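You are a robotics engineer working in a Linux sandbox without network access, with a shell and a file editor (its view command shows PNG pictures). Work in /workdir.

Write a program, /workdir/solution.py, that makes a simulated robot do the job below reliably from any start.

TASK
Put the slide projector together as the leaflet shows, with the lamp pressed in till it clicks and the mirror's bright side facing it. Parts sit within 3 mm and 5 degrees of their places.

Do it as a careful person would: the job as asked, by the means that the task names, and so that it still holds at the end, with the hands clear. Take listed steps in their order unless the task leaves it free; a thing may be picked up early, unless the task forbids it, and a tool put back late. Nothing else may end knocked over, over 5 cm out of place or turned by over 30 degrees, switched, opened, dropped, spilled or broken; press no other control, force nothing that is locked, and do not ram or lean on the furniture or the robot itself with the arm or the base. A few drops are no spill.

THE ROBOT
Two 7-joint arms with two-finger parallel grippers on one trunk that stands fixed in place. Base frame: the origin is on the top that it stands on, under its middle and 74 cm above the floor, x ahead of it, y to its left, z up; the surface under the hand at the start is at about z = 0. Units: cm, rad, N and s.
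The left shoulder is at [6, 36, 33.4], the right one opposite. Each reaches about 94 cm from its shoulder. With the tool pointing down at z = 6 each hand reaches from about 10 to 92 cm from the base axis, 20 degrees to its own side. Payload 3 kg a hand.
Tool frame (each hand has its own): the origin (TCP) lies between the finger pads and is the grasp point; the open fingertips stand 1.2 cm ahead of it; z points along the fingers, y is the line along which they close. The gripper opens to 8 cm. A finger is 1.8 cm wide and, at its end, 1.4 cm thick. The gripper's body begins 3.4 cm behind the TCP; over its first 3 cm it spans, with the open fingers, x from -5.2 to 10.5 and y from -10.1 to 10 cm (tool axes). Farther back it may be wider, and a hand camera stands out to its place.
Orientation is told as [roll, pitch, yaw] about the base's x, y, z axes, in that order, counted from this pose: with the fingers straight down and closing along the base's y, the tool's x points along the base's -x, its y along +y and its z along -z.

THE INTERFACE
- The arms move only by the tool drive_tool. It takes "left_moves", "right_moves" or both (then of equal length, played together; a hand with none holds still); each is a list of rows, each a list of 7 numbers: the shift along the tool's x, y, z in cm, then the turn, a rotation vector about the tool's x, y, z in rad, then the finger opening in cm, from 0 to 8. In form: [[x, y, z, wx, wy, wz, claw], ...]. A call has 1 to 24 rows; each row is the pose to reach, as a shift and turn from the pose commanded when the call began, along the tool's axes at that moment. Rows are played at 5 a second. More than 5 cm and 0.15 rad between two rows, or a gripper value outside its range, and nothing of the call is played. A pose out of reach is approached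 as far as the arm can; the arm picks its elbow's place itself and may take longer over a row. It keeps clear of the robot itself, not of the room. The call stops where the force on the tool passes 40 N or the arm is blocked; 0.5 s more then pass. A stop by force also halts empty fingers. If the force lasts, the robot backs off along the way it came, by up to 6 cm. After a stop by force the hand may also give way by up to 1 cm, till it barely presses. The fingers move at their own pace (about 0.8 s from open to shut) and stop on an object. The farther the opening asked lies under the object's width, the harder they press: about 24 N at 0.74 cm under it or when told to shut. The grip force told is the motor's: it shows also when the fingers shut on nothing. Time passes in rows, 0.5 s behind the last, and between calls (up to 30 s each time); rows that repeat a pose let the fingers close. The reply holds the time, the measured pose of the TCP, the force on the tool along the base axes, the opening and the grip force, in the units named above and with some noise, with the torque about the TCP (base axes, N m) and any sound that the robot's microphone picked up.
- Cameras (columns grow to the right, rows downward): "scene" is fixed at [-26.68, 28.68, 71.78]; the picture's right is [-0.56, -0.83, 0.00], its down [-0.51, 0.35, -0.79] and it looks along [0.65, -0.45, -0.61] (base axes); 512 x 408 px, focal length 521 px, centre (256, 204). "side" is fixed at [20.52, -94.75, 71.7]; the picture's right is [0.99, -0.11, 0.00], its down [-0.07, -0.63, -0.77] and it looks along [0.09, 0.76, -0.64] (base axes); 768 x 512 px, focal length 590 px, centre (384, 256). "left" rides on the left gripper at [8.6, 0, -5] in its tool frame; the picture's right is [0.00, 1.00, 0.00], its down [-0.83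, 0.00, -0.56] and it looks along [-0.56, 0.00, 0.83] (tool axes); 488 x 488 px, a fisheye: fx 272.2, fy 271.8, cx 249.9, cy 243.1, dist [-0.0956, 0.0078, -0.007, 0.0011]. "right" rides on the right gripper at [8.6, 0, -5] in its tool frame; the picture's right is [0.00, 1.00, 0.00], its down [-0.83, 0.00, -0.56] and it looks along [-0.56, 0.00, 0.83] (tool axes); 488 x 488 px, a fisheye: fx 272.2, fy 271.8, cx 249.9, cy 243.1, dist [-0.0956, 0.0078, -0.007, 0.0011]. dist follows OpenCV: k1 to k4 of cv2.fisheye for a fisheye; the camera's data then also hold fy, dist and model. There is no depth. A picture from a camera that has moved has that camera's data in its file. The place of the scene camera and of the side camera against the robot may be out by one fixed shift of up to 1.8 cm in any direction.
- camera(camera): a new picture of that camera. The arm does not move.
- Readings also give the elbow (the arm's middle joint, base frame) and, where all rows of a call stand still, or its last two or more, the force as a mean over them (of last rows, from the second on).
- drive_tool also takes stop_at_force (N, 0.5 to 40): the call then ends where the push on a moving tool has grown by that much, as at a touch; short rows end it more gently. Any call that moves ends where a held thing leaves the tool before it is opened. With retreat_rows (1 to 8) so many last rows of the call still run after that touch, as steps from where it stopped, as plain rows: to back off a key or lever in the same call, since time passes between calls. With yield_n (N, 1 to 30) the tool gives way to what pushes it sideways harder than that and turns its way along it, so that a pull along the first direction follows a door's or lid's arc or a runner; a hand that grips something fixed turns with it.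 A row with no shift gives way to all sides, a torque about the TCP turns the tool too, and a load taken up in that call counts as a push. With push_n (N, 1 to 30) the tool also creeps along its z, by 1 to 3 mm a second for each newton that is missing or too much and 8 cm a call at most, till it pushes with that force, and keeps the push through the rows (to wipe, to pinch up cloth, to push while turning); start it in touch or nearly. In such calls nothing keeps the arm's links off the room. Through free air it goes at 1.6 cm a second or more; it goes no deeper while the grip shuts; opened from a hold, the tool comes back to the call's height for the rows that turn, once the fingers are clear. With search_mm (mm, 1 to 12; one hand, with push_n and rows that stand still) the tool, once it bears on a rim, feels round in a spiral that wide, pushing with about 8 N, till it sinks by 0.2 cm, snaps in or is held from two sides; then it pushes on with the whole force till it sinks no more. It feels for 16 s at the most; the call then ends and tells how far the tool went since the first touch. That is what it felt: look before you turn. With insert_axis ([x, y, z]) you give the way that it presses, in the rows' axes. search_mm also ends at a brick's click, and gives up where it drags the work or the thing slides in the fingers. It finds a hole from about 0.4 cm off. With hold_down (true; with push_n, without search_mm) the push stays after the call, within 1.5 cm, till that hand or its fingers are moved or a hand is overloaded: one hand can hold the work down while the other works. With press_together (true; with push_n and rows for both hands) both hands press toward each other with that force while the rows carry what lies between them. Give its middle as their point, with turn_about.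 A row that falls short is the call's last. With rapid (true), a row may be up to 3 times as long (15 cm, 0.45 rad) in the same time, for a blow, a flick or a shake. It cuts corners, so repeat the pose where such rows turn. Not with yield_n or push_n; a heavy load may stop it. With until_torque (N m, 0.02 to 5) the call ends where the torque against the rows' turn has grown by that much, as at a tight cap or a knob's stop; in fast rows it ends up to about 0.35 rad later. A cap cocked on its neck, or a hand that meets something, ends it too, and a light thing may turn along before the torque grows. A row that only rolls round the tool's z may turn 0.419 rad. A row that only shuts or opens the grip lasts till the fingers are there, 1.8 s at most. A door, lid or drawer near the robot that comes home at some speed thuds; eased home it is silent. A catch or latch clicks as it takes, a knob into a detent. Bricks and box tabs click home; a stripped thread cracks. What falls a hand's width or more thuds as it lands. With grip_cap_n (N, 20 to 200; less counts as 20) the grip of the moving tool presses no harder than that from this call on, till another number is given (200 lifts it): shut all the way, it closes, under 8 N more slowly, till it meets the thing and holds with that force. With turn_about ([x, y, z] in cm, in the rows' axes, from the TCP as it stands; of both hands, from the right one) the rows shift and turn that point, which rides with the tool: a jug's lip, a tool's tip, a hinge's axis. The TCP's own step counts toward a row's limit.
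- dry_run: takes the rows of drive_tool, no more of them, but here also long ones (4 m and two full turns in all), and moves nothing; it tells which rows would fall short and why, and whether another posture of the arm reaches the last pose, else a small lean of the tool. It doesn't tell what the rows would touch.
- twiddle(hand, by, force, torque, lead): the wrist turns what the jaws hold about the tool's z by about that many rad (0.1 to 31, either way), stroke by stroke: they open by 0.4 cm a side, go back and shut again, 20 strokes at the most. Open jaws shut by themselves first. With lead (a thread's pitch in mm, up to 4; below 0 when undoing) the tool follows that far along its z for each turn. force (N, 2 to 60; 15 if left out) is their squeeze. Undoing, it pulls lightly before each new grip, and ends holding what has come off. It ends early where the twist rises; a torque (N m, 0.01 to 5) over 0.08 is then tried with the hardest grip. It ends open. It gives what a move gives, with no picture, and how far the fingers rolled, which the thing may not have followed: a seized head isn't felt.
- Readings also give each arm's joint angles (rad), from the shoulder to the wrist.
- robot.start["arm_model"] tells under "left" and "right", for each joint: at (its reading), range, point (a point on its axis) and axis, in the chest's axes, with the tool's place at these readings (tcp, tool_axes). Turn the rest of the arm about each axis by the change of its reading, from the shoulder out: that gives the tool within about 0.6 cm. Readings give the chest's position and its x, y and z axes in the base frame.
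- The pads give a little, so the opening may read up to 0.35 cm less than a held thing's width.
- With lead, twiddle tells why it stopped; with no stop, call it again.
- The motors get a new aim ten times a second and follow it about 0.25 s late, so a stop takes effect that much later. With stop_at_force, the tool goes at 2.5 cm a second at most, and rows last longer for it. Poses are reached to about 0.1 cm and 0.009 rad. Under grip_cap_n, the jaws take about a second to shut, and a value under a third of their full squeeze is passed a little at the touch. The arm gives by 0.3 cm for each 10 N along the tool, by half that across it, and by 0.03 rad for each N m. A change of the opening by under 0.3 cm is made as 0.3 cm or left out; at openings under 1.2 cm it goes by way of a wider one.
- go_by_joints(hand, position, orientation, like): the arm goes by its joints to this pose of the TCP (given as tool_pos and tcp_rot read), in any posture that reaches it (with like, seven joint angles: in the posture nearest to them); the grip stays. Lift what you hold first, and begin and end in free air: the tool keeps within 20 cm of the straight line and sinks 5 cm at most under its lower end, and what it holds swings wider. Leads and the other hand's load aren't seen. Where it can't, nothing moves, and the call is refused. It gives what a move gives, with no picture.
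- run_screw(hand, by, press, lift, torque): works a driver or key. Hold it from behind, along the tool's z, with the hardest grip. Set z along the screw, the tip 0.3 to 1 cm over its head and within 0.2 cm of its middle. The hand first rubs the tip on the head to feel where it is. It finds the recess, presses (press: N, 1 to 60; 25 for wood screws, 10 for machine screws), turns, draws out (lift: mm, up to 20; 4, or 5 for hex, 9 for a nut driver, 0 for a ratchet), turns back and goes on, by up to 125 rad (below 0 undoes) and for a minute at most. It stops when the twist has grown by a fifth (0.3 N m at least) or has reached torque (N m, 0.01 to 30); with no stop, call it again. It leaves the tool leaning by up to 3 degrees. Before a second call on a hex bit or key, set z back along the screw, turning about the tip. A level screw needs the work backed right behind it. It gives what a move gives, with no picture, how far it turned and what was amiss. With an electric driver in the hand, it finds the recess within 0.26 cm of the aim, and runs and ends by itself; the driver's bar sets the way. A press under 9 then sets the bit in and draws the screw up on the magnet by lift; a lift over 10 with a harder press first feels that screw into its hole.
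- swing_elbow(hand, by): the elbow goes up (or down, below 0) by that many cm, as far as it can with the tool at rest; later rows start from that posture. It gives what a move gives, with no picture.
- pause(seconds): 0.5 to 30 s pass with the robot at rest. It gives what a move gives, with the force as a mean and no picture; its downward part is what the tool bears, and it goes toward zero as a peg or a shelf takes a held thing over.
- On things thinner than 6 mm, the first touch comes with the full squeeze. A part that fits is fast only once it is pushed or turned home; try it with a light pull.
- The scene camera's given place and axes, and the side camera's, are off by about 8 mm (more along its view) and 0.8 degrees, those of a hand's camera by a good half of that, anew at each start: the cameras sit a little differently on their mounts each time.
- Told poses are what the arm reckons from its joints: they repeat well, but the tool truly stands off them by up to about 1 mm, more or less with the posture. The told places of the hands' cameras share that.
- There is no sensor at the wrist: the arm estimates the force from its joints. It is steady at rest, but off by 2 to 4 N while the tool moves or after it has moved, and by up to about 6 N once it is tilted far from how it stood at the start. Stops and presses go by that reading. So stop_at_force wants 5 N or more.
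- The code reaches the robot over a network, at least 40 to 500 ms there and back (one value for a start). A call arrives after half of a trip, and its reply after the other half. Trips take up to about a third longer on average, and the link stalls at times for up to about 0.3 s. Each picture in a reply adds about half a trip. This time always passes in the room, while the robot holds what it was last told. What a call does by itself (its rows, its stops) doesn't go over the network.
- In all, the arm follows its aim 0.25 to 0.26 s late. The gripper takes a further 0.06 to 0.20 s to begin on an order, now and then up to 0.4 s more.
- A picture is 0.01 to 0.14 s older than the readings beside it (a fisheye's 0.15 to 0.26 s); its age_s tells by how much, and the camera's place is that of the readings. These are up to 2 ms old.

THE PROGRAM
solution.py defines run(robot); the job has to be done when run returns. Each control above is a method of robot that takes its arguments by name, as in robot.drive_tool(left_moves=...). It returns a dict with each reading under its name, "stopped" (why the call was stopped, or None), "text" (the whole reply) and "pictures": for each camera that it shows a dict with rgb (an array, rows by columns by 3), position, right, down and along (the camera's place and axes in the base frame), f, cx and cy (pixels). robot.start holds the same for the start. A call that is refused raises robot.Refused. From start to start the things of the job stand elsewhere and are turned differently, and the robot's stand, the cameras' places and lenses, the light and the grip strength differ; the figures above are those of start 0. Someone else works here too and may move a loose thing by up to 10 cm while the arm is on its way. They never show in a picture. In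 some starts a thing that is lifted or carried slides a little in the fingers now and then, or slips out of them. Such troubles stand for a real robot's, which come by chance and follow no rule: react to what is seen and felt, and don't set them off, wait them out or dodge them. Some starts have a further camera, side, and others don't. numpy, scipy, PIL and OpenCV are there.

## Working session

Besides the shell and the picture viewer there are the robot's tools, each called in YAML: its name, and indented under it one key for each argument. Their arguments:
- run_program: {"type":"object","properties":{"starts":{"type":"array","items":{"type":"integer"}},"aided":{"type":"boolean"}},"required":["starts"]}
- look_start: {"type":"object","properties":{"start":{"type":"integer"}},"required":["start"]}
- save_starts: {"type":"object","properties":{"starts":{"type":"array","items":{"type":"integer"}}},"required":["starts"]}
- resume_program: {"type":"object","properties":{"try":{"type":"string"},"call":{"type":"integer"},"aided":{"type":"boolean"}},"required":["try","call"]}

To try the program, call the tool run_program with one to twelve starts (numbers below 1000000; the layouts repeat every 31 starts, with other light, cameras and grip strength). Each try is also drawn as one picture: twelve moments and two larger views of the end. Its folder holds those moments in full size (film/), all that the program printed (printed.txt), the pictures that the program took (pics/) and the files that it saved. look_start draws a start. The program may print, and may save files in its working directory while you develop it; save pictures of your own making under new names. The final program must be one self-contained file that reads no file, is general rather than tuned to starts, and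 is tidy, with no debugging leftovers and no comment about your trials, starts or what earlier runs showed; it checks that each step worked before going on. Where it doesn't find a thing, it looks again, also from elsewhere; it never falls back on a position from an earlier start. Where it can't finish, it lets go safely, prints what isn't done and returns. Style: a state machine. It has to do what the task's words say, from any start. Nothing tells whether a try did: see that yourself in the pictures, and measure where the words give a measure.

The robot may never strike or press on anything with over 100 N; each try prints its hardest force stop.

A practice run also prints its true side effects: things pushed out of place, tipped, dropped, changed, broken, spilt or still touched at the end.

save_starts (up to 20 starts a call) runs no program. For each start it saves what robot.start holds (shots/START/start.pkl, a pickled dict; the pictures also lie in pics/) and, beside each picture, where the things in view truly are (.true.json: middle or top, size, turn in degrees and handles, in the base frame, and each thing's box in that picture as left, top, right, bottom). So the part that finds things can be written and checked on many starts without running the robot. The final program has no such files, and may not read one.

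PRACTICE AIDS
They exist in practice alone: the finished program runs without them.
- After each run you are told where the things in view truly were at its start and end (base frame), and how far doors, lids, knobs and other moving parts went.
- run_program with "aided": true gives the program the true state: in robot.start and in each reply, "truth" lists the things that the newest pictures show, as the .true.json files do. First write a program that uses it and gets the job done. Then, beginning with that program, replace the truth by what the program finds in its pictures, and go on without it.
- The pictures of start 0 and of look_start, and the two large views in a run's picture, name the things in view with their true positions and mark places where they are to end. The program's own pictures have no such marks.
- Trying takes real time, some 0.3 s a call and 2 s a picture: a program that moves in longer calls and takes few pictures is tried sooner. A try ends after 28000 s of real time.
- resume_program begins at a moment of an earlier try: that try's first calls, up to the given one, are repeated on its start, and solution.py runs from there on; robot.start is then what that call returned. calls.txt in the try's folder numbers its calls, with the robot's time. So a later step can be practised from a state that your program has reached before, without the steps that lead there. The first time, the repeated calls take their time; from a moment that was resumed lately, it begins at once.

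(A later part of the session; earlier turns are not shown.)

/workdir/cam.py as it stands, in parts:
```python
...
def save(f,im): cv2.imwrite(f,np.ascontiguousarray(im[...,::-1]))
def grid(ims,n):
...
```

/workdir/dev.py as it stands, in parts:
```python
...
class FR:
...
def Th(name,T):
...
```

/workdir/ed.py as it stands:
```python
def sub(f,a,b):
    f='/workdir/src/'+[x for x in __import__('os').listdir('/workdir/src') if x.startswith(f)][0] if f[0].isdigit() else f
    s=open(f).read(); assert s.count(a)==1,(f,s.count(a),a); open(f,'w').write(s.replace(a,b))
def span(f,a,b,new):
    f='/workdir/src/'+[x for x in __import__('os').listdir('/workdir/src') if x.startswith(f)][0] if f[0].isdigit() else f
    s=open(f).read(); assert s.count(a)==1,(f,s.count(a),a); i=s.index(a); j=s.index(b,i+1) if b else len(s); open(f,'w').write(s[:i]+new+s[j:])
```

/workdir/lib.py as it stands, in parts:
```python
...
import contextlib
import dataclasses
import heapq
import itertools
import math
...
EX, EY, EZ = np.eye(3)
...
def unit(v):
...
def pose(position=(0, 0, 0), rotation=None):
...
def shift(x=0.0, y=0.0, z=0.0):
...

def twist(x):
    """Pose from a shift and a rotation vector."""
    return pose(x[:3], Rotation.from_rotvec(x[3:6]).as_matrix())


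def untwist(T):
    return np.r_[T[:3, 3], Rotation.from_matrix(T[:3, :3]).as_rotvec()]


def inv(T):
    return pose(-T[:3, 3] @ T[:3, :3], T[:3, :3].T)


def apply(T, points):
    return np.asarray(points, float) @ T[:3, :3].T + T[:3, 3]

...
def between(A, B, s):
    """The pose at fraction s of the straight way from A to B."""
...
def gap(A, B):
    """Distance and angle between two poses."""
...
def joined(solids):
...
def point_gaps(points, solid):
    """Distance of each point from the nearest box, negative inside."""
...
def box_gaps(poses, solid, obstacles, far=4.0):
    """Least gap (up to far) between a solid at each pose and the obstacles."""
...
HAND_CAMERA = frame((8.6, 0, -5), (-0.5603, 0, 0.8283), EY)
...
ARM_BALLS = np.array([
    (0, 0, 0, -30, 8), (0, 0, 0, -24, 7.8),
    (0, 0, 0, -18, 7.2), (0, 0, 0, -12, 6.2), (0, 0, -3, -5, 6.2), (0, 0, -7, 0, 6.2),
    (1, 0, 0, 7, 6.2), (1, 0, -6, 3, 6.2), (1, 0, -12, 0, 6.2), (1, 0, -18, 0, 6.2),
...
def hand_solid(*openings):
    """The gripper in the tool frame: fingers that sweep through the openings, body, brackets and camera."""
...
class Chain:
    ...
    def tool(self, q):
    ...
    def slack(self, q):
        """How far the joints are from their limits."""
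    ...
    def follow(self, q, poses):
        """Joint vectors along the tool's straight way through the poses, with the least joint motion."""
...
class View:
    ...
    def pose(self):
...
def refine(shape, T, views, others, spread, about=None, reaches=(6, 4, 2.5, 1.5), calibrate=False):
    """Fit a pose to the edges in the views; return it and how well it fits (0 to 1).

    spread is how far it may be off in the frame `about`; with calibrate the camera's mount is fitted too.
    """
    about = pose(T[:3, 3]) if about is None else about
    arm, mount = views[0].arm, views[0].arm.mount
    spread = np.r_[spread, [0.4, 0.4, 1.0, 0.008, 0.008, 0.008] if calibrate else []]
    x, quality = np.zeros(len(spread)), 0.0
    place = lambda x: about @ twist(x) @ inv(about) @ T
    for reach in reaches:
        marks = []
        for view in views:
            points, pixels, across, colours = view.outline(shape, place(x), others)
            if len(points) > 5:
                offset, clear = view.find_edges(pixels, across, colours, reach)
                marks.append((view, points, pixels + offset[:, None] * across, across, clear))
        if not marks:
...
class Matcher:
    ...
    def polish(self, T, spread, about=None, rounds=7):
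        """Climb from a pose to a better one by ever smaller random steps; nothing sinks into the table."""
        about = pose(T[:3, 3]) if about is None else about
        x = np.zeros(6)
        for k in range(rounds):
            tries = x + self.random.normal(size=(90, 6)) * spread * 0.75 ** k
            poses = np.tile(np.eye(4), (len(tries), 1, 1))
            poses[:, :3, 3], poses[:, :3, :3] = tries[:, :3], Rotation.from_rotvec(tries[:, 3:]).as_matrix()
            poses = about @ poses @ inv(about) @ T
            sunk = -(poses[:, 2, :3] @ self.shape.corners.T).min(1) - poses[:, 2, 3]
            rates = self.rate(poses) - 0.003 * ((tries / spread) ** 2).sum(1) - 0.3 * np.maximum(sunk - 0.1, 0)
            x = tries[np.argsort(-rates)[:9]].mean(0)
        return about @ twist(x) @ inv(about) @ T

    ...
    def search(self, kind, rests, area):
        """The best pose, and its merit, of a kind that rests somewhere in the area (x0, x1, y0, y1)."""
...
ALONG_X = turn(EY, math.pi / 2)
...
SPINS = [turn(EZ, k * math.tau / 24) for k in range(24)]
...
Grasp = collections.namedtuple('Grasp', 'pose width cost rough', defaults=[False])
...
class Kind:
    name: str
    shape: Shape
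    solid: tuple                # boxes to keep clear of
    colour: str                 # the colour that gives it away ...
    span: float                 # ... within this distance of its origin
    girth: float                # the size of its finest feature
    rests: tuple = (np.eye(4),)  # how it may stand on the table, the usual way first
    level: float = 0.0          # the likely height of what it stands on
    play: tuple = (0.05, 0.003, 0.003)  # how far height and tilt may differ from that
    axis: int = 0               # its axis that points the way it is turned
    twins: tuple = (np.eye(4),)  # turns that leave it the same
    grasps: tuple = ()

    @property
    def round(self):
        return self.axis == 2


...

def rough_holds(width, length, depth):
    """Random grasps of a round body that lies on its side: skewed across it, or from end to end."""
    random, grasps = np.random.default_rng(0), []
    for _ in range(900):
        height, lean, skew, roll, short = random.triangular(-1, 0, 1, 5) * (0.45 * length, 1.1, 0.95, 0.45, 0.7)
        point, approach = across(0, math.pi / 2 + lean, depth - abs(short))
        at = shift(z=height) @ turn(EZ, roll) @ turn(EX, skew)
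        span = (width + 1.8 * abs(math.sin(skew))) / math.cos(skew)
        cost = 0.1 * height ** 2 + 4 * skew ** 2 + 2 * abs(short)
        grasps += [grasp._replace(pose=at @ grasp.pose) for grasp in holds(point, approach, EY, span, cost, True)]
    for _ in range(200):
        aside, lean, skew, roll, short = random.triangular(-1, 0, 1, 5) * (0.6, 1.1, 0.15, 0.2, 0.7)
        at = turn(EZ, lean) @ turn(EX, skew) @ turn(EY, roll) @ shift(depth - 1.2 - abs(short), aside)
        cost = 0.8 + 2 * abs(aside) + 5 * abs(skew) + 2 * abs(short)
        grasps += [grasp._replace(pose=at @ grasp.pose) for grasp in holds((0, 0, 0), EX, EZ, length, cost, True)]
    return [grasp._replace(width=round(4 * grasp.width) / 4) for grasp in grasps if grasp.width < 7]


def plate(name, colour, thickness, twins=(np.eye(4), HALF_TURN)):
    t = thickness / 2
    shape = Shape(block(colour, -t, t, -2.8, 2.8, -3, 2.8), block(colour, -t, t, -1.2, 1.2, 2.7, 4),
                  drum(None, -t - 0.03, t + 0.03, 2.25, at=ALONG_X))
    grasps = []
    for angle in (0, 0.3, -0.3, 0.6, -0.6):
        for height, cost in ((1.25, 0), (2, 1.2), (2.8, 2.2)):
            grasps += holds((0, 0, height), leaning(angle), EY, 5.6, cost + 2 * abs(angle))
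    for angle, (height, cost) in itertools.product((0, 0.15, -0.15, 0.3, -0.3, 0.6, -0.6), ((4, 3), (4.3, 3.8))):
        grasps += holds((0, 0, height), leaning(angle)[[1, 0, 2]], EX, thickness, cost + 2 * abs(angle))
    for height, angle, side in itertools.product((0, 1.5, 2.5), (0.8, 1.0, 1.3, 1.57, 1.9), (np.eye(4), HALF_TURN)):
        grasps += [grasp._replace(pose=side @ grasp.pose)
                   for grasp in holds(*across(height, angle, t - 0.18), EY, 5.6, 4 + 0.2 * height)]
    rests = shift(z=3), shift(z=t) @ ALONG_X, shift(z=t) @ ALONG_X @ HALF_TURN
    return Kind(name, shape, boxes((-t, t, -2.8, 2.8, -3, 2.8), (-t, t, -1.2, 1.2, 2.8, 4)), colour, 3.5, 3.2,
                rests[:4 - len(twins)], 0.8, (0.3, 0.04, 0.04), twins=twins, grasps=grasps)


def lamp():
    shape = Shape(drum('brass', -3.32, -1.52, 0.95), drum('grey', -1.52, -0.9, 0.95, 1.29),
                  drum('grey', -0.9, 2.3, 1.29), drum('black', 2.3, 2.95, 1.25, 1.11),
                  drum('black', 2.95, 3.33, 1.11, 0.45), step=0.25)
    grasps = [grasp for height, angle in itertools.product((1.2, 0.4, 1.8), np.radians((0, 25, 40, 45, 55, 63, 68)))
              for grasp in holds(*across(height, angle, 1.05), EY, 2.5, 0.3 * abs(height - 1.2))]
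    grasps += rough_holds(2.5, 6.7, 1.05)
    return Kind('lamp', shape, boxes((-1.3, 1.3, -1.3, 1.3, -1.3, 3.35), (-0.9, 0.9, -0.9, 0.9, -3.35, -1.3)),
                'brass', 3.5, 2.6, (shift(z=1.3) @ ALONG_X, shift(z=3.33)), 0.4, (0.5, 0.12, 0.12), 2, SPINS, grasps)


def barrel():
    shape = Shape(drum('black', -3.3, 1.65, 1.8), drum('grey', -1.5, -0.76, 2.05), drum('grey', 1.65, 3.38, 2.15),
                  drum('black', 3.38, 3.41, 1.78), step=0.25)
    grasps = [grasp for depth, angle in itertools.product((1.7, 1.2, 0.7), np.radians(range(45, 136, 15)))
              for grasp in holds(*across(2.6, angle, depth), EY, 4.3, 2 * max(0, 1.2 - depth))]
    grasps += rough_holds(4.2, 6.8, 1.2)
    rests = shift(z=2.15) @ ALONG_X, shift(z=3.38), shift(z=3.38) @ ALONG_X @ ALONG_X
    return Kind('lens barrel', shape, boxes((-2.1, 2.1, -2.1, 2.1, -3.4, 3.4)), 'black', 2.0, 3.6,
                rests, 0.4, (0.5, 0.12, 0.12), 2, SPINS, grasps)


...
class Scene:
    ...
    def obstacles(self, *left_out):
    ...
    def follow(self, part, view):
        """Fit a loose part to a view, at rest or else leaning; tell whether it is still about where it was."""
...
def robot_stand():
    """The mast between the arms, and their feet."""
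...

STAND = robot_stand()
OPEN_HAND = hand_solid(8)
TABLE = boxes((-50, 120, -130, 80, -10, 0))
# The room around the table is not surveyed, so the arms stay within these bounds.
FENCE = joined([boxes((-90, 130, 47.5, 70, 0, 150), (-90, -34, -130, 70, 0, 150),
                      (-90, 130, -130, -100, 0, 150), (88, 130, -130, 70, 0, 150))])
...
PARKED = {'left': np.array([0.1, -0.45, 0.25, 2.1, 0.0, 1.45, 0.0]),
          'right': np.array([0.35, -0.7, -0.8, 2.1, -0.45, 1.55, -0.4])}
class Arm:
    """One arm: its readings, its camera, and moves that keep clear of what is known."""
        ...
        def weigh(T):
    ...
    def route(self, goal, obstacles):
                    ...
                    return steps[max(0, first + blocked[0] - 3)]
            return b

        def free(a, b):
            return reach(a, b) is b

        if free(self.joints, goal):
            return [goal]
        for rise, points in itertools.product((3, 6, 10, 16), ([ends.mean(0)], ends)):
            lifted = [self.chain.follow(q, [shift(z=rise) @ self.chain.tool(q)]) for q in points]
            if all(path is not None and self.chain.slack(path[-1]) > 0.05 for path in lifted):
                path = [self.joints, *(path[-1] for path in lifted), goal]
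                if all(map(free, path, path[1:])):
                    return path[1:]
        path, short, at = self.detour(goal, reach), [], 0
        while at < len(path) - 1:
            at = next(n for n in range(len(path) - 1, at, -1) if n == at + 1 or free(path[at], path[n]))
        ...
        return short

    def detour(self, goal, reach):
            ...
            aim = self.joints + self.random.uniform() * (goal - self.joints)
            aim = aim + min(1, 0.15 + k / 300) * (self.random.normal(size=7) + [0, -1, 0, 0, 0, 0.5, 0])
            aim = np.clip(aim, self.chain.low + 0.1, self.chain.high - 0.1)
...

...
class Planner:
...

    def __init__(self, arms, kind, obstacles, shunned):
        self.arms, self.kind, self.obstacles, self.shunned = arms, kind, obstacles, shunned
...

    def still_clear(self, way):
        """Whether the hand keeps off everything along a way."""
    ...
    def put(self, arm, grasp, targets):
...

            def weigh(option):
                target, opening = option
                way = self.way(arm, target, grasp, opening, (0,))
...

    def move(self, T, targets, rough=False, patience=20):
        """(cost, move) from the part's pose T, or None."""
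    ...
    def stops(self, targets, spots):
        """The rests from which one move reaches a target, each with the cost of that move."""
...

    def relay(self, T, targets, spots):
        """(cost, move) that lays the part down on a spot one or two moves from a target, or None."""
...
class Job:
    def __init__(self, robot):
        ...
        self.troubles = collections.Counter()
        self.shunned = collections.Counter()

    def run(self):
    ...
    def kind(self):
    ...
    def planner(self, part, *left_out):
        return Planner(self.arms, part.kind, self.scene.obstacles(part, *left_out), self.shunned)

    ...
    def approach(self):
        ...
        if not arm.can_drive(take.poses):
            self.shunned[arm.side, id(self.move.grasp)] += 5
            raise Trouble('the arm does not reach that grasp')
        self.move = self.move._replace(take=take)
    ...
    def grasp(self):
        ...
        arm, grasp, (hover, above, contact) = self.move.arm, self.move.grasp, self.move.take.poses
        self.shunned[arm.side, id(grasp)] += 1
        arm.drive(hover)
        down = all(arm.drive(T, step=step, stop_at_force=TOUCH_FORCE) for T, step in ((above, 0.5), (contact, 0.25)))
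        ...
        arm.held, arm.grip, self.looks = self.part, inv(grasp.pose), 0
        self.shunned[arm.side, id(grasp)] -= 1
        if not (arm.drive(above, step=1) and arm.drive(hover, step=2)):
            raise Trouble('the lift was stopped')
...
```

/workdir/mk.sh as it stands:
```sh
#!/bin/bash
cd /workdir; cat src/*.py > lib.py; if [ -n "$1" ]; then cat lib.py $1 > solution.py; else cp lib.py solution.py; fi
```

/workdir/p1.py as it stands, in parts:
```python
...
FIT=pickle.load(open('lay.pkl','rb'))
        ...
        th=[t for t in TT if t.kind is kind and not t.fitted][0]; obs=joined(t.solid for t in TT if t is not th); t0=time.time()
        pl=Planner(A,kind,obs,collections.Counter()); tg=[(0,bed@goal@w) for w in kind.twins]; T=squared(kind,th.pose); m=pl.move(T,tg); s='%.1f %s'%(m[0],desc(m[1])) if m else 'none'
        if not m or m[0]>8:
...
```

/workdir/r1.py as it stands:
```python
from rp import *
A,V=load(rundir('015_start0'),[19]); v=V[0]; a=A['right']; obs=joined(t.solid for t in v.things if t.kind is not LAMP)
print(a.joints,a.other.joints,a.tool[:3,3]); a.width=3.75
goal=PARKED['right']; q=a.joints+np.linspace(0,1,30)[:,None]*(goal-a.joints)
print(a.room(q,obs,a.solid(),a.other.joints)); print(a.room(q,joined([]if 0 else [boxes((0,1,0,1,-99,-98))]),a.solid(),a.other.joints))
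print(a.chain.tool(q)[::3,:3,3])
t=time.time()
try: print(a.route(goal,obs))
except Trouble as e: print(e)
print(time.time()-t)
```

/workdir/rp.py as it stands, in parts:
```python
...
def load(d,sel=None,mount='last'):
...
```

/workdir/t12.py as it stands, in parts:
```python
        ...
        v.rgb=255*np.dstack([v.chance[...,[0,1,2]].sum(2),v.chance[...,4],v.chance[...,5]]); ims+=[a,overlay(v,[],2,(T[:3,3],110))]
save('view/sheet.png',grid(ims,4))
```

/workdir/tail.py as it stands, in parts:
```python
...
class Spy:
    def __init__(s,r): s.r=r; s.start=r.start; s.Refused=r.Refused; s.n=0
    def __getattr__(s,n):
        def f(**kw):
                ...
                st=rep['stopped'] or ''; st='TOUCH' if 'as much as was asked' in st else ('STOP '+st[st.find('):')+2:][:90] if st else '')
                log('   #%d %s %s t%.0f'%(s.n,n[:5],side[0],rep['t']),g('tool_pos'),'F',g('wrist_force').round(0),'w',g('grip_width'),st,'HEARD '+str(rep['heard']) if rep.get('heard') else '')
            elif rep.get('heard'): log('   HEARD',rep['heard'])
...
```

```bash
cd /workdir && cat > e5.py <<'E'
from rp import *
import re
D=pickle.load(open('runs/019_start2/probe.pkl','rb'))
fr=FR(2); A={k:Arm(fr,k) for k in('left','right')}; A['left'].other,A['right'].other=A['right'],A['left']
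print(collections.Counter(re.sub(r'[-\d.]+','#',r['text'])[:95] for r in D).most_common(9))
rows=[]
for r in D:
    m=re.search(r'fall short: row 2 \(row 2: (.*?); short by (\S+) cm and (\S+)',r['text'])
    if not m or 'body' not in m[1]: continue
    T=between(r['P'][1],r['P'][0],float(m[2])/26); a=A[r['side']]
    col=np.array([(6,-36,z) for z in np.arange(0,34,1.)]); 
    g=point_gaps(apply(inv(T),col),hand_solid(6)); gs=box_gaps(T[None],hand_solid(6),STAND,30)[0]
    rows.append((r,T,g.min(),gs))
for key in sorted({(r['side'],r['c']) for r,*_ in rows}):
    print(key)
    for yaw in sorted({r['yaw'] for r,*_ in rows}):
        print('  %.1f'%yaw,' '.join('%s%s%s:%.0f/%.1f'%('ab'[r['d']!=0],'lh'[r['z']>3],'_/'[r['lean']>0],np.linalg.norm(T[:2,3]-r['c']),g if r['c'][1] else gs) for r,T,g,gs in rows if (r['side'],r['c'])==key and r['yaw']==yaw))
pickle.dump(rows,open('probe_rows.pkl','wb'))
E
python e5.py
```

```text
[("left hand would fall short: row # (row #: the arm would meet the robot's body; short by # cm an", 94), ("right hand would fall short: row # (row #: the arm would meet the robot's body; short by # cm a", 89), ('right hand would fall short: row # (row #: joint # at its end (# is at the shoulder); short by ', 19), ('left hand would fall short: row #, # (row #: the arm is stretched; short by # cm and # rad; no ', 16), ("right hand would fall short: row #, # (row #: the arm would meet the robot's body; short by # c", 8), ('left hand would fall short: row # (row #: the arm would meet the other arm; short by # cm and #', 6), ('right hand would fall short: row # (row #: joint #, # at its end (# is at the shoulder); short ', 5), ('right hand would fall short: row #, # (row #: joint # at its end (# is at the shoulder); short ', 4), ('left hand would fall short: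 row #, # (row #: joint #, # at its end (# is at the shoulder); shor', 4)]
('left', (0, 0))
  0.0 al_:15/-3.4 al/:9/-0.8 ah_:12/-0.8 ah/:8/-0.8 bl_:17/2.6 bl/:8/-1.1 bh_:14/2.3 bh/:5/-2.1
  0.8 al_:11/-1.5 al/:9/-1.6 ah_:10/-1.0 ah/:6/-1.7 bl_:17/-2.1 bl/:9/-1.2 bh_:15/1.1 bh/:8/-1.2
  1.6 al_:15/-2.2 al/:11/-1.5 ah_:17/0.9 ah/:9/-2.4 bl_:17/2.5 bl/:10/-0.4 bh_:16/2.7 bh/:8/-0.3
  2.4 al_:9/-2.5 al/:9/-1.6 ah_:6/-1.5 ah/:6/-1.7
  3.1 
  3.9 al_:9/-2.5 al/:9/-1.6 ah_:6/-1.5 ah/:6/-1.7 bl_:17/4.2 bl/:7/-2.3 bh_:14/1.8 bh/:5/-1.0
  4.7 al_:15/-2.2 al/:11/-1.5 ah_:12/-0.6 ah/:9/-2.4 bl_:17/2.4 bl/:10/-0.4 bh_:14/1.6 bh/:8/-0.3
  5.5 al_:9/-2.5 al/:9/-1.6 ah_:6/-1.5 ah/:6/-1.7 bl_:17/-0.7 bl/:11/-1.7 bh_:15/0.9 bh/:9/-2.0
('left', (6, -36))
  0.0 al_:21/9.3 ah_:21/9.3 bl_:17/9.3 bl/:14/9.1 bh_:17/9.3 bh/:14/9.1
  0.8 bl_:21/9.5 bl/:18/9.4 bh_:21/9.5 bh/:17/8.5
  1.6 al_:20/10.1 ah_:20/10.1 bl_:19/9.0 bl/:15/9.7 bh_:18/8.7 bh/:15/9.7
  2.4 bl_:21/10.4 bl/:18/10.0 bh_:21/10.4 bh/:18/10.0
  3.1 al_:16/10.2 ah_:16/10.6 bl_:17/8.9 bl/:14/10.0 bh_:16/8.2 bh/:14/10.3
  3.9 al_:17/9.0 bl_:16/10.4 bl/:14/10.4 bh_:16/10.4 bh/:14/10.3
  4.7 al_:21/10.3 ah_:20/10.1 bl_:18/8.9 bl/:15/9.7 bh_:18/8.9 bh/:15/9.7
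  5.5 al_:16/8.6 bl_:21/10.3 bl/:18/10.0 bh_:21/10.3 bh/:18/10.0
('right', (0, 0))
  0.0 al_:14/-3.4 al/:9/-0.8 ah_:12/-0.8 ah/:8/-0.8 bl_:17/2.5 bl/:8/-1.1 bh_:14/2.4 bh/:5/-2.1
  0.8 al_:9/-2.5 al/:9/-1.6 ah_:6/-1.5 ah/:6/-1.7 bl_:17/-0.7 bl/:11/-1.7 bh_:14/0.7 bh/:9/-2.0
  1.6 al_:14/-2.5 al/:11/-1.5 ah_:12/-0.6 ah/:9/-2.4 bl_:17/2.4 bl/:10/-0.4 bh_:14/1.6 bh/:8/-0.3
  2.4 al_:9/-2.5 al/:9/-1.6 ah_:6/-1.5 ah/:6/-1.7 bl_:17/4.2 bl/:7/-2.4 bh_:14/1.8 bh/:5/-1.0
  3.1 al_:9/-2.7 al/:6/-2.3 ah_:7/-0.2 ah/:6/-0.5 bl_:17/3.6 bl/:8/-1.1 bh_:14/2.3 bh/:5/-2.1
  3.9 al_:9/-2.5 al/:9/-1.6 ah_:6/-1.5 ah/:6/-1.7
  4.7 al_:14/-2.5 al/:11/-1.5 ah_:12/-0.6 ah/:9/-2.4
  5.5 al_:11/-1.5 al/:9/-1.6 ah_:10/-1.0 ah/:6/-1.7 bl_:17/-2.1 bl/:9/-1.3 bh_:14/0.4 bh/:8/-1.2
('right', (6, -36))
  0.0 al_:21/9.4 al/:18/9.2 ah/:17/9.1 bl_:18/9.4
  0.8 al_:17/8.0 ah/:17/12.2 bl_:22/9.6 bl/:18/9.5
  1.6 al_:21/10.5 al/:18/9.8 ah/:18/9.7 bl_:18/8.2
  2.4 al_:16/7.3 al/:15/10.3 ah/:17/12.2 bl_:21/10.5 bl/:18/10.1 bh/:18/10.0
  3.1 al_:15/10.1 ah_:29/24.1
  3.9 al/:23/17.1 ah/:20/14.8 bl/:19/15.9 bh_:29/23.8 bh/:20/16.8
  4.7 bl/:23/16.5 bh/:24/17.8
  5.5 al_:17/9.2 al/:15/10.1 ah/:17/12.2 bl_:21/10.2 bl/:19/11.1 bh/:18/10.0
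```

```bash
cd /workdir && python - <<'E'
from ed import *
sub('10','''    (0, 0, 0, -30, 8), (0, 0, 0, -24, 7.8),
    (0, 0, 0, -18, 7.2), (0, 0, 0, -12, 6.2),''','''    (0, 0, 0, -30, 7), (0, 0, 0, -24, 7), (0, 0, 0, -18, 7), (0, 0, 0, -12, 6.8),
   ''')
E
./mk.sh tail.py; cat > p5.py <<'E'
from p1 import *
ims=[]
for n,k in eval(sys.argv[1]):
    TT=[Th(a,P) for a,P in FIT[n]]; th=[t for t in TT if t.name==k][0]; c=th.pose[:3,3]; im=np.full((440,440,3),255,np.uint8)
    for t in sorted(TT,key=lambda t:t is th)+[None]:
        F,H=t.solid if t else STAND
        for f,h in zip(F,H):
            P=apply(f,np.array(list(itertools.product((-1,1),repeat=3)))*h); top=P[:,2].max()
            u=(np.c_[c[1]-P[:,1],c[0]-P[:,0]]*14+220).astype(np.int32); col=(255,0,0) if t is th else (0,int(max(0,200-top*25)),int(min(255,top*25)))
            cv2.polylines(im,[cv2.convexHull(u)],True,col,1,cv2.LINE_AA)
    cv2.putText(im,'%d %s %s'%(n,c.round(1),th.pose[:3,2].round(2)),(3,15),0,.45,(0,0,0),1); ims.append(im)
save('view/sheet.png',grid(ims,4))
E
python p5.py "[(4,'lamp'),(30,'lamp'),(2,'barrel'),(3,'barrel')]"; OMP_NUM_THREADS=1 python p1.py "[2,3]"
```

```text
2 lens b: none | relay 13.0 l w5.0 a 68c t20 p25 [58.  7.] (8s)
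3 lens b: none | relay NONE (11s)
```

View /workdir/view/sheet.png

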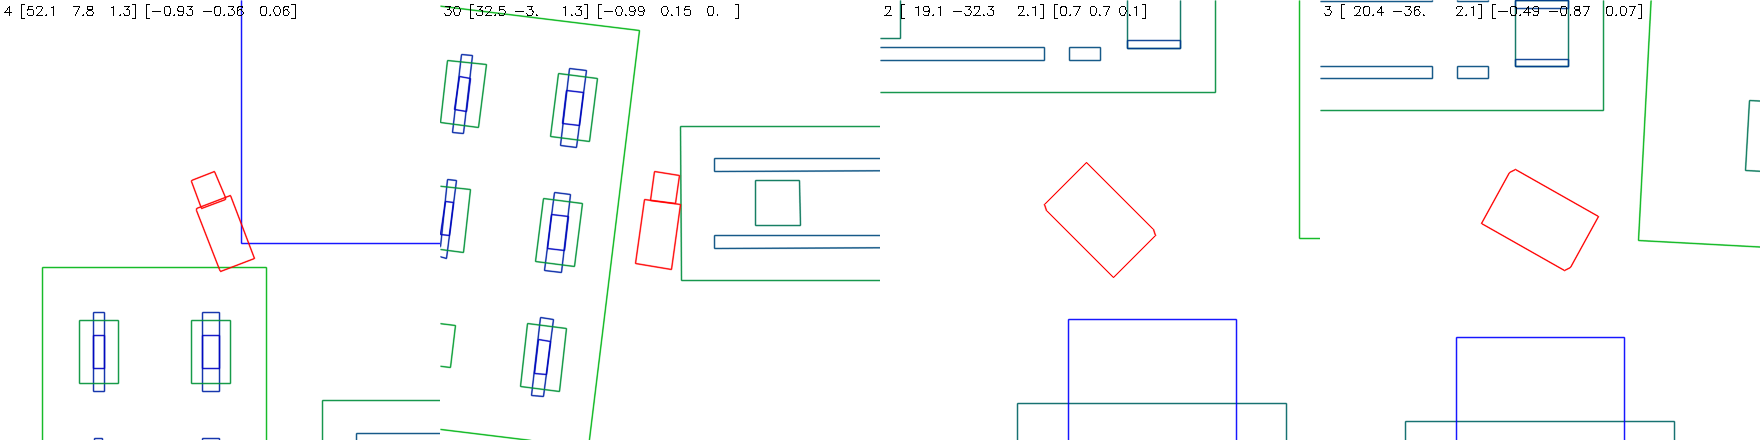

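```bash
cd /workdir && python - <<'E'
from ed import *
sub('00','import dataclasses\n','import dataclasses\nimport functools\n')
span('00','def twist(x):','def untwist','''def twist(x):
    """Pose from a shift and a rotation vector, or a stack of poses from a stack of them."""
    x = np.asarray(x, float)
    T = np.tile(np.eye(4), x.shape[:-1] + (1, 1))
    T[..., :3, 3], T[..., :3, :3] = x[..., :3], Rotation.from_rotvec(x[..., 3:]).as_matrix()
    return T


def motions(**amounts):
    """A stack of poses, each made of shifts (x, y, z) and turns (rx, ry, rz) in the order given."""
    axes = dict(zip(('x', 'y', 'z', 'rx', 'ry', 'rz'), np.eye(6)))
    return functools.reduce(np.matmul, [twist(np.outer(values, axes[name])) for name, values in amounts.items()])


''')
sub('20',"place = lambda x: about @ twist(x) @ inv(about) @ T","place = lambda x: about @ twist(x[:6]) @ inv(about) @ T")
sub('20','''            poses = np.tile(np.eye(4), (len(tries), 1, 1))
            poses[:, :3, 3], poses[:, :3, :3] = tries[:, :3], Rotation.from_rotvec(tries[:, 3:]).as_matrix()
            poses = about @ poses @ inv(about) @ T
''','''            poses = about @ twist(tries) @ inv(about) @ T
''')
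sub('25','''    grasps: tuple = ()
''','''    grasps: tuple = ()
    bulk: tuple = ()            # of a round part: its width, its length and how far the fingers may pass its axis
''')
span('25','def rough_holds','def plate','''def rough_holds(width, length, depth, count, random):
    """Random grasps of a round body that lies on its side: skewed across it, or from end to end."""
    draw = lambda *spans: (random.triangular(-1, 0, 1, (count, len(spans))) * spans).T
    height, lean, skew, roll, short = draw(0.48 * length, 1.2, 0.95, 0.6, 0.8)
    back = np.maximum(0, 1.2 * np.cos(lean) + 0.9 * np.abs(np.sin(lean)) - depth + np.abs(short))
    sideways = (EY, motions(z=height, rz=roll, rx=skew, x=-back, ry=lean), (width + 1.8 * np.abs(np.sin(skew))) / np.cos(skew),
                0.1 * height ** 2 + 4 * skew ** 2 + 2 * np.abs(short))
    aside, lean, skew, roll, short = draw(0.7, 1.2, 0.2, 0.25, 0.8)
    endways = (EZ, motions(rz=lean, rx=skew, ry=roll, x=depth - 1.2 - np.abs(short), y=aside), np.full(count, length),
               0.8 + 2 * np.abs(aside) + 5 * np.abs(skew) + 2 * np.abs(short))
    return [Grasp(T @ grasp.pose, round(4 * span) / 4, cost, True) for closing, *family in (sideways, endways)
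            for grasp in holds((0, 0, 0), EX, closing, 0, 0) for T, span, cost in zip(*family) if span < 7]


''')
sub('25',"    grasps += rough_holds(2.5, 6.7, 1.05)\n","")
sub('25',"    grasps += rough_holds(4.2, 6.8, 1.2)\n","")
sub('25',"'brass', 3.5, 2.6, (shift(z=1.3) @ ALONG_X, shift(z=3.33)), 0.4, (0.5, 0.12, 0.12), 2, SPINS, grasps)","'brass', 3.5, 2.6, (shift(z=1.3) @ ALONG_X, shift(z=3.33)), 0.4, (0.5, 0.12, 0.12), 2, SPINS, grasps,\n                (2.5, 6.7, 1.05))")
sub('25',"rests, 0.4, (0.5, 0.12, 0.12), 2, SPINS, grasps)","rests, 0.4, (0.5, 0.12, 0.12), 2, SPINS, grasps, (4.2, 6.8, 1.2))")
sub('30','''STAND = robot_stand()
''','''STAND = robot_stand()
# The robot keeps its hands this far from the upright axes of its arms.
POSTS, POST_RADIUS = np.array([(6, y, z) for y in (-36, 36) for z in range(2, 24, 4)], float), 10.2
''')
span('30',"        for rise, points in itertools.product((3, 6, 10, 16)","        path, short, at =",'''        parked = np.append(PARKED[self.side][:6], ends[:, 6].mean())
        arches = ([self.chain.follow(q, [shift(z=rise) @ self.chain.tool(q)]) for q in points]
                  for rise, points in itertools.product((3, 6, 10, 16), ([ends.mean(0)], ends)))
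        arches = ([path[-1] for path in arch] for arch in arches if all(path is not None for path in arch))
        bends = ([between + s * (parked - between)] for s in (0.3, 0.6, 1) for between in np.linspace(*ends, 5)[1:4])
        for points in itertools.chain(arches, bends):
            path = [self.joints, *points, goal]
            if self.chain.slack(np.array(points)).min() > 0.05 and all(map(free, path, path[1:])):
                return path[1:]
'''.replace('between','q'))
sub('30',"aim = aim + min(1, 0.15 + k / 300) * (self.random.normal(size=7) + [0, -1, 0, 0, 0, 0.5, 0])","aim = aim + (0.15 + k / 1500) * self.random.uniform(-1, 1, 7) * [1, 1.5, 1, 1.5, 1.5, 1.5, 2]\n            aim[:6] += self.random.uniform(0, 0.7) * (PARKED[self.side] - aim)[:6]")
span('35','    def __init__(self, arms','    def still_clear','''    def __init__(self, arms, kind, obstacles, failures):
        self.arms, self.kind, self.obstacles, self.failures = arms, kind, obstacles, failures
        self.around = joined([obstacles, STAND, TABLE, FENCE])
        self.grasps = self.usable(kind.grasps)
        self.puts = {}

    def usable(self, grasps):
        """The grasps in which the hand's body is clear of the part and its camera shows it; end on costs more."""
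        tools = np.array([grasp.pose for grasp in grasps])
        eyes = (tools @ HAND_CAMERA)[:, :3, 3]
        clear = box_gaps(tools, tuple(part[6:] for part in OPEN_HAND), self.kind.solid, 1) > 0.2
        clear &= point_gaps(eyes, self.kind.solid) > 4
        end_on = np.maximum(0.8 - np.arccos(np.abs(unit(eyes)[:, 2])), 0) * self.kind.round
        return [grasp._replace(cost=grasp.cost + (4 if grasp.rough else 12) * blind)
                for grasp, fits, blind in zip(grasps, clear, end_on) if fits and (grasp.rough or blind < 0.38)]

    def crowding(self, tools, hand):
        """The cost of how near the hand comes to things at each pose; inf where it can't be."""
        cost = np.full(len(tools), np.inf)
        index = np.flatnonzero(tools[:, 2, 2] < -0.25)
        fingers = box_gaps(tools[index], tuple(part[:6] for part in hand), self.around, 0.6)
        index, fingers = index[fingers > 0.15], fingers[fingers > 0.15]
        body = box_gaps(tools[index], tuple(part[6:] for part in hand), self.around, 1.5)
        posts = (POSTS - tools[index, None, :3, 3]) @ tools[index, :3, :3]
        clear = (body > 0.3) & (point_gaps(posts, hand).min(1, initial=np.inf) > POST_RADIUS)
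        cost[index] = np.where(clear, 2 * np.maximum(0.35 - fingers, 0) + 1.2 * (1.5 - body) ** 2, np.inf)
        return cost

    def mistrust(self, arm, tools):
        """The cost of tool poses that are like those at which this arm has failed."""
        cost = np.zeros(len(tools))
        for failed_arm, T, weight in self.failures:
            unlike = np.linalg.norm((tools - T)[:, :3] * (1.5, 1.5, 1.5, 0.3), axis=(1, 2))
            cost += weight * (failed_arm is arm) * np.maximum(1 - unlike, 0)
        return cost

''')
span('35','    def move(self','        def weigh(option):\n            arm, grasp','''    def move(self, T, targets, rough=(), patience=20):
        """(cost, move) from the part's pose T, by a proper grasp or one of the rough ones; or None."""
        spins = self.kind.twins if self.kind.round else [np.eye(4)]
        takes = [(grasp, T @ spin) for grasp in self.grasps if not grasp.rough for spin in spins]
        takes += [(grasp, T) for grasp in rough]
        options = []
        for width, spare in itertools.product({grasp.width for grasp, _ in takes}, (1.8, 0.9)):
            group = [take for take in takes if take[0].width == width]
            tools = np.array([at @ grasp.pose for grasp, at in group])
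            opening = min(8, width + spare)
            costs = self.crowding(tools, hand_solid(width, opening)) + [grasp.cost for grasp, _ in group]
            costs += 1.8 - spare + 4 * tools[:, 2, 1] ** 2 + 0.6 * (1 + tools[:, 2, 2])
            options += [(cost, (arm, grasp, at, opening)) for arm in self.arms
                        for cost, (grasp, at) in zip(costs + self.mistrust(arm, tools), group)]

''')
span('35','    def relay',None,'''    def rough(self, count):
        """Grasps that are only good for shifting the part; a round part has them at random."""
        drawn = rough_holds(*self.kind.bulk, count, self.arms[0].random) if self.kind.bulk else []
        return [grasp for grasp in self.grasps if grasp.rough] + (drawn and self.usable(drawn))

    def relay(self, T, targets, spots):
        """(cost, move) that lays the part down on a spot one or two moves from a target, or None."""
        for _ in range(2):
            targets = self.stops(targets, spots)
            nearer = [(cost + 0.015 * gap(T, rest)[0], rest) for cost, rest in targets]
            for count in (600, 12000) if nearer else ():
                best = self.move(T, nearer, self.rough(count))
                if best:
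                    return best[0], best[1]._replace(final=False)
        return None
''')
sub('40',"        self.shunned = collections.Counter()\n","        self.failures = []\n")
sub('40',"self.scene.obstacles(part, *left_out), self.shunned)","self.scene.obstacles(part, *left_out), self.failures)")
sub('40',"            self.shunned[arm.side, id(self.move.grasp)] += 5\n","            self.failures.append((arm, take.poses[-1], 10))\n")
sub('40',"        self.shunned[arm.side, id(grasp)] += 1\n","        self.failures.append((arm, contact, 2))\n")
sub('40',"        self.shunned[arm.side, id(grasp)] -= 1\n","")
sub('p1.py',"collections.Counter()","[]")
E
./mk.sh tail.py; OMP_NUM_THREADS=1 python p1.py "[2,3,9]" & OMP_NUM_THREADS=1 python p1.py "[4,30,14,18,22,27]"; wait; OMP_NUM_THREADS=1 python r1.py | tail -2
```

```text
2 lens b: none | relay 10.3 l w4.5 a 66c t23 p28 [58.  7.] (6s)
4 lamp: none | relay NONE (13s)
3 lens b: none | relay 8.8 l w6.8 a 88b t15 p15 [58. 17.] (6s)
30 lens b: 8.1 l w4.3 a 90b t15 p 0 | relay 7.3 r w6.8 a 88b t43 p43 [ 58. -56.] (4s)
14 hood: none | relay 7.4 r w3.4 a 20b t20 p20 [58. 12.] (3s);  lens b: 9.5 r w4.3 a 45b t39 p45 | relay 6.6 l w4.3 a 45b t39 p45 [58. 12.] (4s)
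18 
22 lens b: none | relay 8.4 r w6.8 a 80b t44 p44 [ 56. -66.] (6s)
27 lens b: none | relay 9.4 r w6.8 a121c t41 p41 [ 58. -59.] (7s)
9 slide : none | relay 9.4 l w0.9 a 17b t17 p17 [48. 17.] (105s);  lens b: none | relay 10.3 l w5.0 a 55b t31 p37 [48. 17.] (27s)
[array([ 1.168,  0.227, -0.158,  2.016, -0.688,  1.313, -1.315]), array([ 1.118,  0.19 , -0.26 ,  2.054, -0.681,  1.333, -1.212]), array([ 0.235, -0.433, -0.962,  2.201, -0.593,  1.749,  0.104]), array([ 0.35, -0.7 , -0.8 ,  2.1 , -0.45,  1.55, -0.4 ])]
1.4123682975769043
```

run_program:
  starts: [2,3,4,9,14,30]
  aided: true

```text
start 2: the program ran to its end; ended at 608 s after 313 calls; force stops 0; side effects: none; picture: runs/020_start2/film.png
truly, at the start (base frame, cm): lamp mirror middle [40.0, 7.2, 4.3], turned -88.0 degrees; condenser lens middle [40.3, -0.8, 4.3], turned -88.0 degrees; heat filter middle [31.0, 6.8, 4.3], turned -88.0 degrees; condenser lens middle [31.3, -1.1, 4.3], turned -88.0 degrees; slide carrier middle [22.3, -1.5, 4.3], turned -88.0 degrees; lens barrel middle [19.2, -32.3, 2.1], turned 46.0 degrees; lamp hood middle [41.4, -65.9, 5.8], turned -60.0 degrees; projector lamp middle [17.0, 23.6, 1.3], turned -72.0 degrees; projector leaflet middle [60.0, -26.9, 13.3], turned -90.0 degrees; projector glass board middle [31.2, 2.8, 1.1], turned -88.0 degrees; projector bed middle [33.7, -25.0, 2.9], turned -90.0 degrees
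truly, at the end (base frame, cm): lamp mirror middle [33.7, -12.8, 5.9], turned -90.0 degrees; condenser lens middle [33.6, -27.2, 5.9], turned -90.0 degrees; heat filter middle [33.7, -23.7, 5.9], turned -90.0 degrees; condenser lens middle [33.6, -20.2, 5.9], turned -90.0 degrees; slide carrier middle [33.7, -31.2, 5.9], turned -90.0 degrees; lens barrel middle [33.7, -36.9, 5.4], turned -90.0 degrees; lamp hood middle [33.8, -20.2, 7.5], turned -90.0 degrees; projector lamp middle [33.7, -16.4, 5.8], turned -54.0 degrees
truly, parts that move: record player platter turns from 0 (shut) to 360 (open) degrees: -0 at the start, -0 to -0 on the way, -0 at the end
lamp: fitted
mirror: fitted
condenser: fitted
condenser: fitted
heat filter: fitted
hood: fitted
slide carrier: fitted
lens barrel: fitted
The projector is assembled.

start 3: the program ran to its end; ended at 525 s after 316 calls; force stops 0; side effects: none; picture: runs/020_start3/film.png
truly, at the start (base frame, cm): lamp mirror middle [42.7, 6.5, 4.3], turned -90.0 degrees; condenser lens middle [42.7, -1.5, 4.3], turned -90.0 degrees; heat filter middle [33.7, 6.5, 4.3], turned -90.0 degrees; condenser lens middle [33.7, -1.5, 4.3], turned -90.0 degrees; slide carrier middle [24.7, -1.5, 4.3], turned -90.0 degrees; lens barrel middle [20.4, -35.9, 2.1], turned -121.0 degrees; lamp hood middle [49.3, -53.9, 5.8], turned 168.0 degrees; projector lamp middle [30.1, 13.4, 1.3], turned 101.0 degrees; projector leaflet middle [61.6, -23.2, 13.3], turned -90.0 degrees; projector glass board middle [33.7, 2.5, 1.1], turned -90.0 degrees; projector bed middle [33.7, -25.0, 2.9], turned -90.0 degrees; projector hood board middle [33.4, -53.8, 1.7], turned -93.0 degrees
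truly, at the end (base frame, cm): lamp mirror middle [33.7, -12.8, 5.9], turned -90.0 degrees; condenser lens middle [33.7, -20.2, 5.9], turned -90.0 degrees; heat filter middle [33.7, -23.7, 5.9], turned -90.0 degrees; condenser lens middle [33.7, -27.2, 5.9], turned -90.0 degrees; slide carrier middle [33.7, -31.2, 5.9], turned -90.0 degrees; lens barrel middle [33.7, -36.9, 5.4], turned -90.0 degrees; lamp hood middle [33.8, -20.1, 7.5], turned -90.0 degrees; projector lamp middle [33.7, -16.4, 5.8], turned -10.0 degrees
truly, parts that move: record player platter turns from 0 (shut) to 360 (open) degrees: -0 at the start, -0 to -0 on the way, -0 at the end
lamp: fitted
mirror: it lies otherwise than planned for
mirror: fitted
condenser: fitted
condenser: fitted
heat filter: fitted
hood: fitted
slide carrier: fitted
lens barrel: fitted
The projector is assembled.

start 4: the program ran to its end; ended at 692 s after 381 calls; force stops 0; side effects: none; picture: runs/020_start4/film.png
truly, at the start (base frame, cm): lamp mirror middle [42.7, 16.5, 4.3], turned -90.0 degrees; condenser lens middle [42.7, 8.5, 4.3], turned -90.0 degrees; heat filter middle [33.7, 16.5, 4.3], turned -90.0 degrees; condenser lens middle [33.7, 8.5, 4.3], turned -90.0 degrees; slide carrier middle [24.7, 8.5, 4.3], turned -90.0 degrees; lens barrel middle [17.2, -50.8, 2.7], turned -177.0 degrees; lamp hood middle [38.5, -40.4, 5.9], turned 171.0 degrees; projector lamp middle [52.1, 7.9, 1.3], turned -69.0 degrees; projector leaflet middle [60.2, -15.0, 13.3], turned -90.0 degrees; projector bed middle [33.7, -15.0, 2.9], turned -90.0 degrees; projector hood board middle [32.6, -44.7, 1.7], turned -86.0 degrees; record player platter middle [98.5, 36.0, 12.7], turned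 to -0.0 degrees (shut 0.0, open 360.0)
truly, at the end (base frame, cm): lamp mirror middle [33.7, -2.8, 5.9], turned -90.0 degrees; condenser lens middle [33.7, -10.2, 5.9], turned -90.0 degrees; heat filter middle [33.7, -13.7, 5.9], turned -90.0 degrees; condenser lens middle [33.7, -17.2, 5.9], turned -90.0 degrees; slide carrier middle [33.7, -21.2, 5.9], turned -90.0 degrees; lens barrel middle [33.6, -26.9, 5.4], turned -90.0 degrees; lamp hood middle [33.6, -10.2, 7.5], turned -90.0 degrees; projector lamp middle [33.7, -6.4, 5.8], turned -93.0 degrees
truly, parts that move: record player platter turns from 0 (shut) to 360 (open) degrees: -0 at the start, -0 to -0 on the way, -0 at the end
lamp: it hung badly and was laid down
lamp: fitted
mirror: fitted
condenser: fitted
condenser: fitted
heat filter: fitted
hood: fitted
slide carrier: fitted
lens barrel: fitted
The projector is assembled.

start 9: the program ran to its end; ended at 2769 s after 1017 calls; force stops 0; side effects: none; picture: runs/020_start9/film.png
truly, at the start (base frame, cm): lamp mirror middle [32.7, 6.5, 4.3], turned -90.0 degrees; condenser lens middle [32.7, -1.5, 4.3], turned -90.0 degrees; heat filter middle [23.7, 6.5, 4.3], turned -90.0 degrees; condenser lens middle [23.7, -1.5, 4.3], turned -90.0 degrees; slide carrier middle [14.7, -1.5, 4.3], turned -90.0 degrees; lens barrel middle [9.3, -21.5, 2.2], turned 104.0 degrees; lamp hood middle [29.7, -61.9, 5.8], turned 54.0 degrees; projector lamp middle [35.0, -9.1, 1.3], turned 20.0 degrees; projector leaflet middle [51.3, -23.1, 13.3], turned -90.0 degrees; projector hood board middle [21.9, -54.6, 1.7], turned -84.0 degrees; projector glass board middle [23.7, 2.5, 1.1], turned -90.0 degrees
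truly, at the end (base frame, cm): lamp mirror middle [23.6, -12.7, 5.9], turned -91.0 degrees; condenser lens middle [23.5, -20.1, 5.9], turned -91.0 degrees; heat filter middle [23.3, -23.6, 5.9], turned 89.0 degrees; condenser lens middle [23.3, -27.1, 5.9], turned 89.0 degrees; slide carrier middle [23.2, -31.1, 5.9], turned 89.0 degrees; lens barrel middle [23.0, -36.7, 5.4], turned -91.0 degrees; lamp hood middle [23.5, -20.0, 7.5], turned -92.0 degrees; projector lamp middle [23.6, -16.3, 5.8], turned -29.0 degrees
truly, parts that move: record player platter turns from 0 (shut) to 360 (open) degrees: -0 at the start, -0 to -0 on the way, -0 at the end
lamp: fitted
mirror: fitted
condenser: fitted
condenser: fitted
heat filter: fitted
hood: fitted
slide carrier: fitted
lens barrel: the left arm was stopped on its way: stopped (left hand): the held thing left the tool; the commanded pose is now the measured one
lens barrel: fitted
lens barrel: it does not sit in its place
lens barrel: it does not sit in its place
lens barrel: it does not sit in its place
lens barrel: it lies otherwise than planned for
lens barrel: the hand met something on its way down
lens barrel: the hand met something on its way down
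lens barrel: it does not sit in its place
lens barrel: the hand met something on its way down
lens barrel: it does not sit in its place
lens barrel: it does not sit in its place
lens barrel: it does not sit in its place
lens barrel: it does not sit in its place
lens barrel: it does not sit in its place
lens barrel: it does not sit in its place
lens barrel: it does not sit in its place
Not done: lens barrel

start 14: the program ran to its end; ended at 553 s after 325 calls; force stops 0; side effects: none; picture: runs/020_start14/film.png
truly, at the start (base frame, cm): lamp mirror middle [40.7, 11.2, 4.3], turned -96.0 degrees; condenser lens middle [39.9, 3.3, 4.3], turned -96.0 degrees; heat filter middle [31.7, 12.1, 4.3], turned -96.0 degrees; condenser lens middle [30.9, 4.2, 4.3], turned -96.0 degrees; slide carrier middle [22.0, 5.1, 4.3], turned -96.0 degrees; lens barrel middle [19.1, -28.3, 2.1], turned 96.0 degrees; lamp hood middle [27.1, -47.5, 5.9], turned 71.0 degrees; projector lamp middle [46.3, -12.9, 1.3], turned -160.0 degrees; projector leaflet middle [60.8, -21.8, 13.3], turned -88.0 degrees; projector bed middle [33.7, -20.0, 2.9], turned -90.0 degrees; projector hood board middle [33.3, -49.7, 1.7], turned -92.0 degrees; projector glass board middle [31.3, 8.2, 1.1], turned -96.0 degrees
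truly, at the end (base frame, cm): lamp mirror middle [33.7, -7.8, 5.9], turned -90.0 degrees; condenser lens middle [33.7, -15.2, 5.9], turned -90.0 degrees; heat filter middle [33.7, -18.7, 5.9], turned -90.0 degrees; condenser lens middle [33.7, -22.2, 5.9], turned -90.0 degrees; slide carrier middle [33.7, -26.2, 5.9], turned -90.0 degrees; lens barrel middle [33.7, -31.9, 5.4], turned -90.0 degrees; lamp hood middle [33.7, -15.1, 7.5], turned -90.0 degrees; projector lamp middle [33.7, -11.4, 5.8], turned -16.0 degrees
truly, parts that move: record player platter turns from 0 (shut) to 360 (open) degrees: -0 at the start, -0 to -0 on the way, -0 at the end
lamp: fitted
mirror: fitted
condenser: fitted
condenser: fitted
heat filter: fitted
hood: fitted
slide carrier: fitted
lens barrel: fitted
The projector is assembled.

start 30: the program ran to its end; ended at 557 s after 324 calls; force stops 1, the hardest at 50 N; side effects: none; picture: runs/020_start30/film.png
truly, at the start (base frame, cm): lamp mirror middle [41.5, 11.1, 4.3], turned -97.0 degrees; condenser lens middle [40.5, 3.2, 4.3], turned -97.0 degrees; heat filter middle [32.6, 12.2, 4.3], turned -97.0 degrees; condenser lens middle [31.6, 4.3, 4.3], turned -97.0 degrees; slide carrier middle [22.7, 5.4, 4.3], turned -97.0 degrees; lens barrel middle [23.6, -42.9, 2.9], turned 132.0 degrees; lamp hood middle [38.3, -52.9, 5.9], turned -132.0 degrees; projector lamp middle [32.5, -3.0, 1.3], turned -89.0 degrees; projector leaflet middle [60.6, -22.7, 13.3], turned -88.0 degrees; projector bed middle [33.7, -20.0, 2.9], turned -90.0 degrees; projector glass board middle [32.1, 8.2, 1.1], turned -97.0 degrees; projector hood board middle [32.0, -50.9, 1.7], turned -88.0 degrees
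truly, at the end (base frame, cm): lamp mirror middle [33.7, -7.8, 5.9], turned -90.0 degrees; condenser lens middle [33.6, -22.2, 5.9], turned -90.0 degrees; heat filter middle [33.7, -18.7, 5.9], turned -90.0 degrees; condenser lens middle [33.6, -15.2, 5.9], turned -90.0 degrees; slide carrier middle [33.6, -26.2, 5.9], turned -90.0 degrees; lens barrel middle [33.7, -31.9, 5.4], turned -90.0 degrees; lamp hood middle [33.7, -15.0, 7.5], turned -90.0 degrees; projector lamp middle [33.7, -11.4, 5.8], turned 116.0 degrees
truly, parts that move: record player platter turns from 0 (shut) to 360 (open) degrees: -0 at the start, -0 to -0 on the way, -0 at the end
lamp: fitted
mirror: fitted
condenser: fitted
condenser: fitted
heat filter: fitted
hood: fitted
slide carrier: fitted
lens barrel: it does not sit in its place
lens barrel: fitted
The projector is assembled.
```

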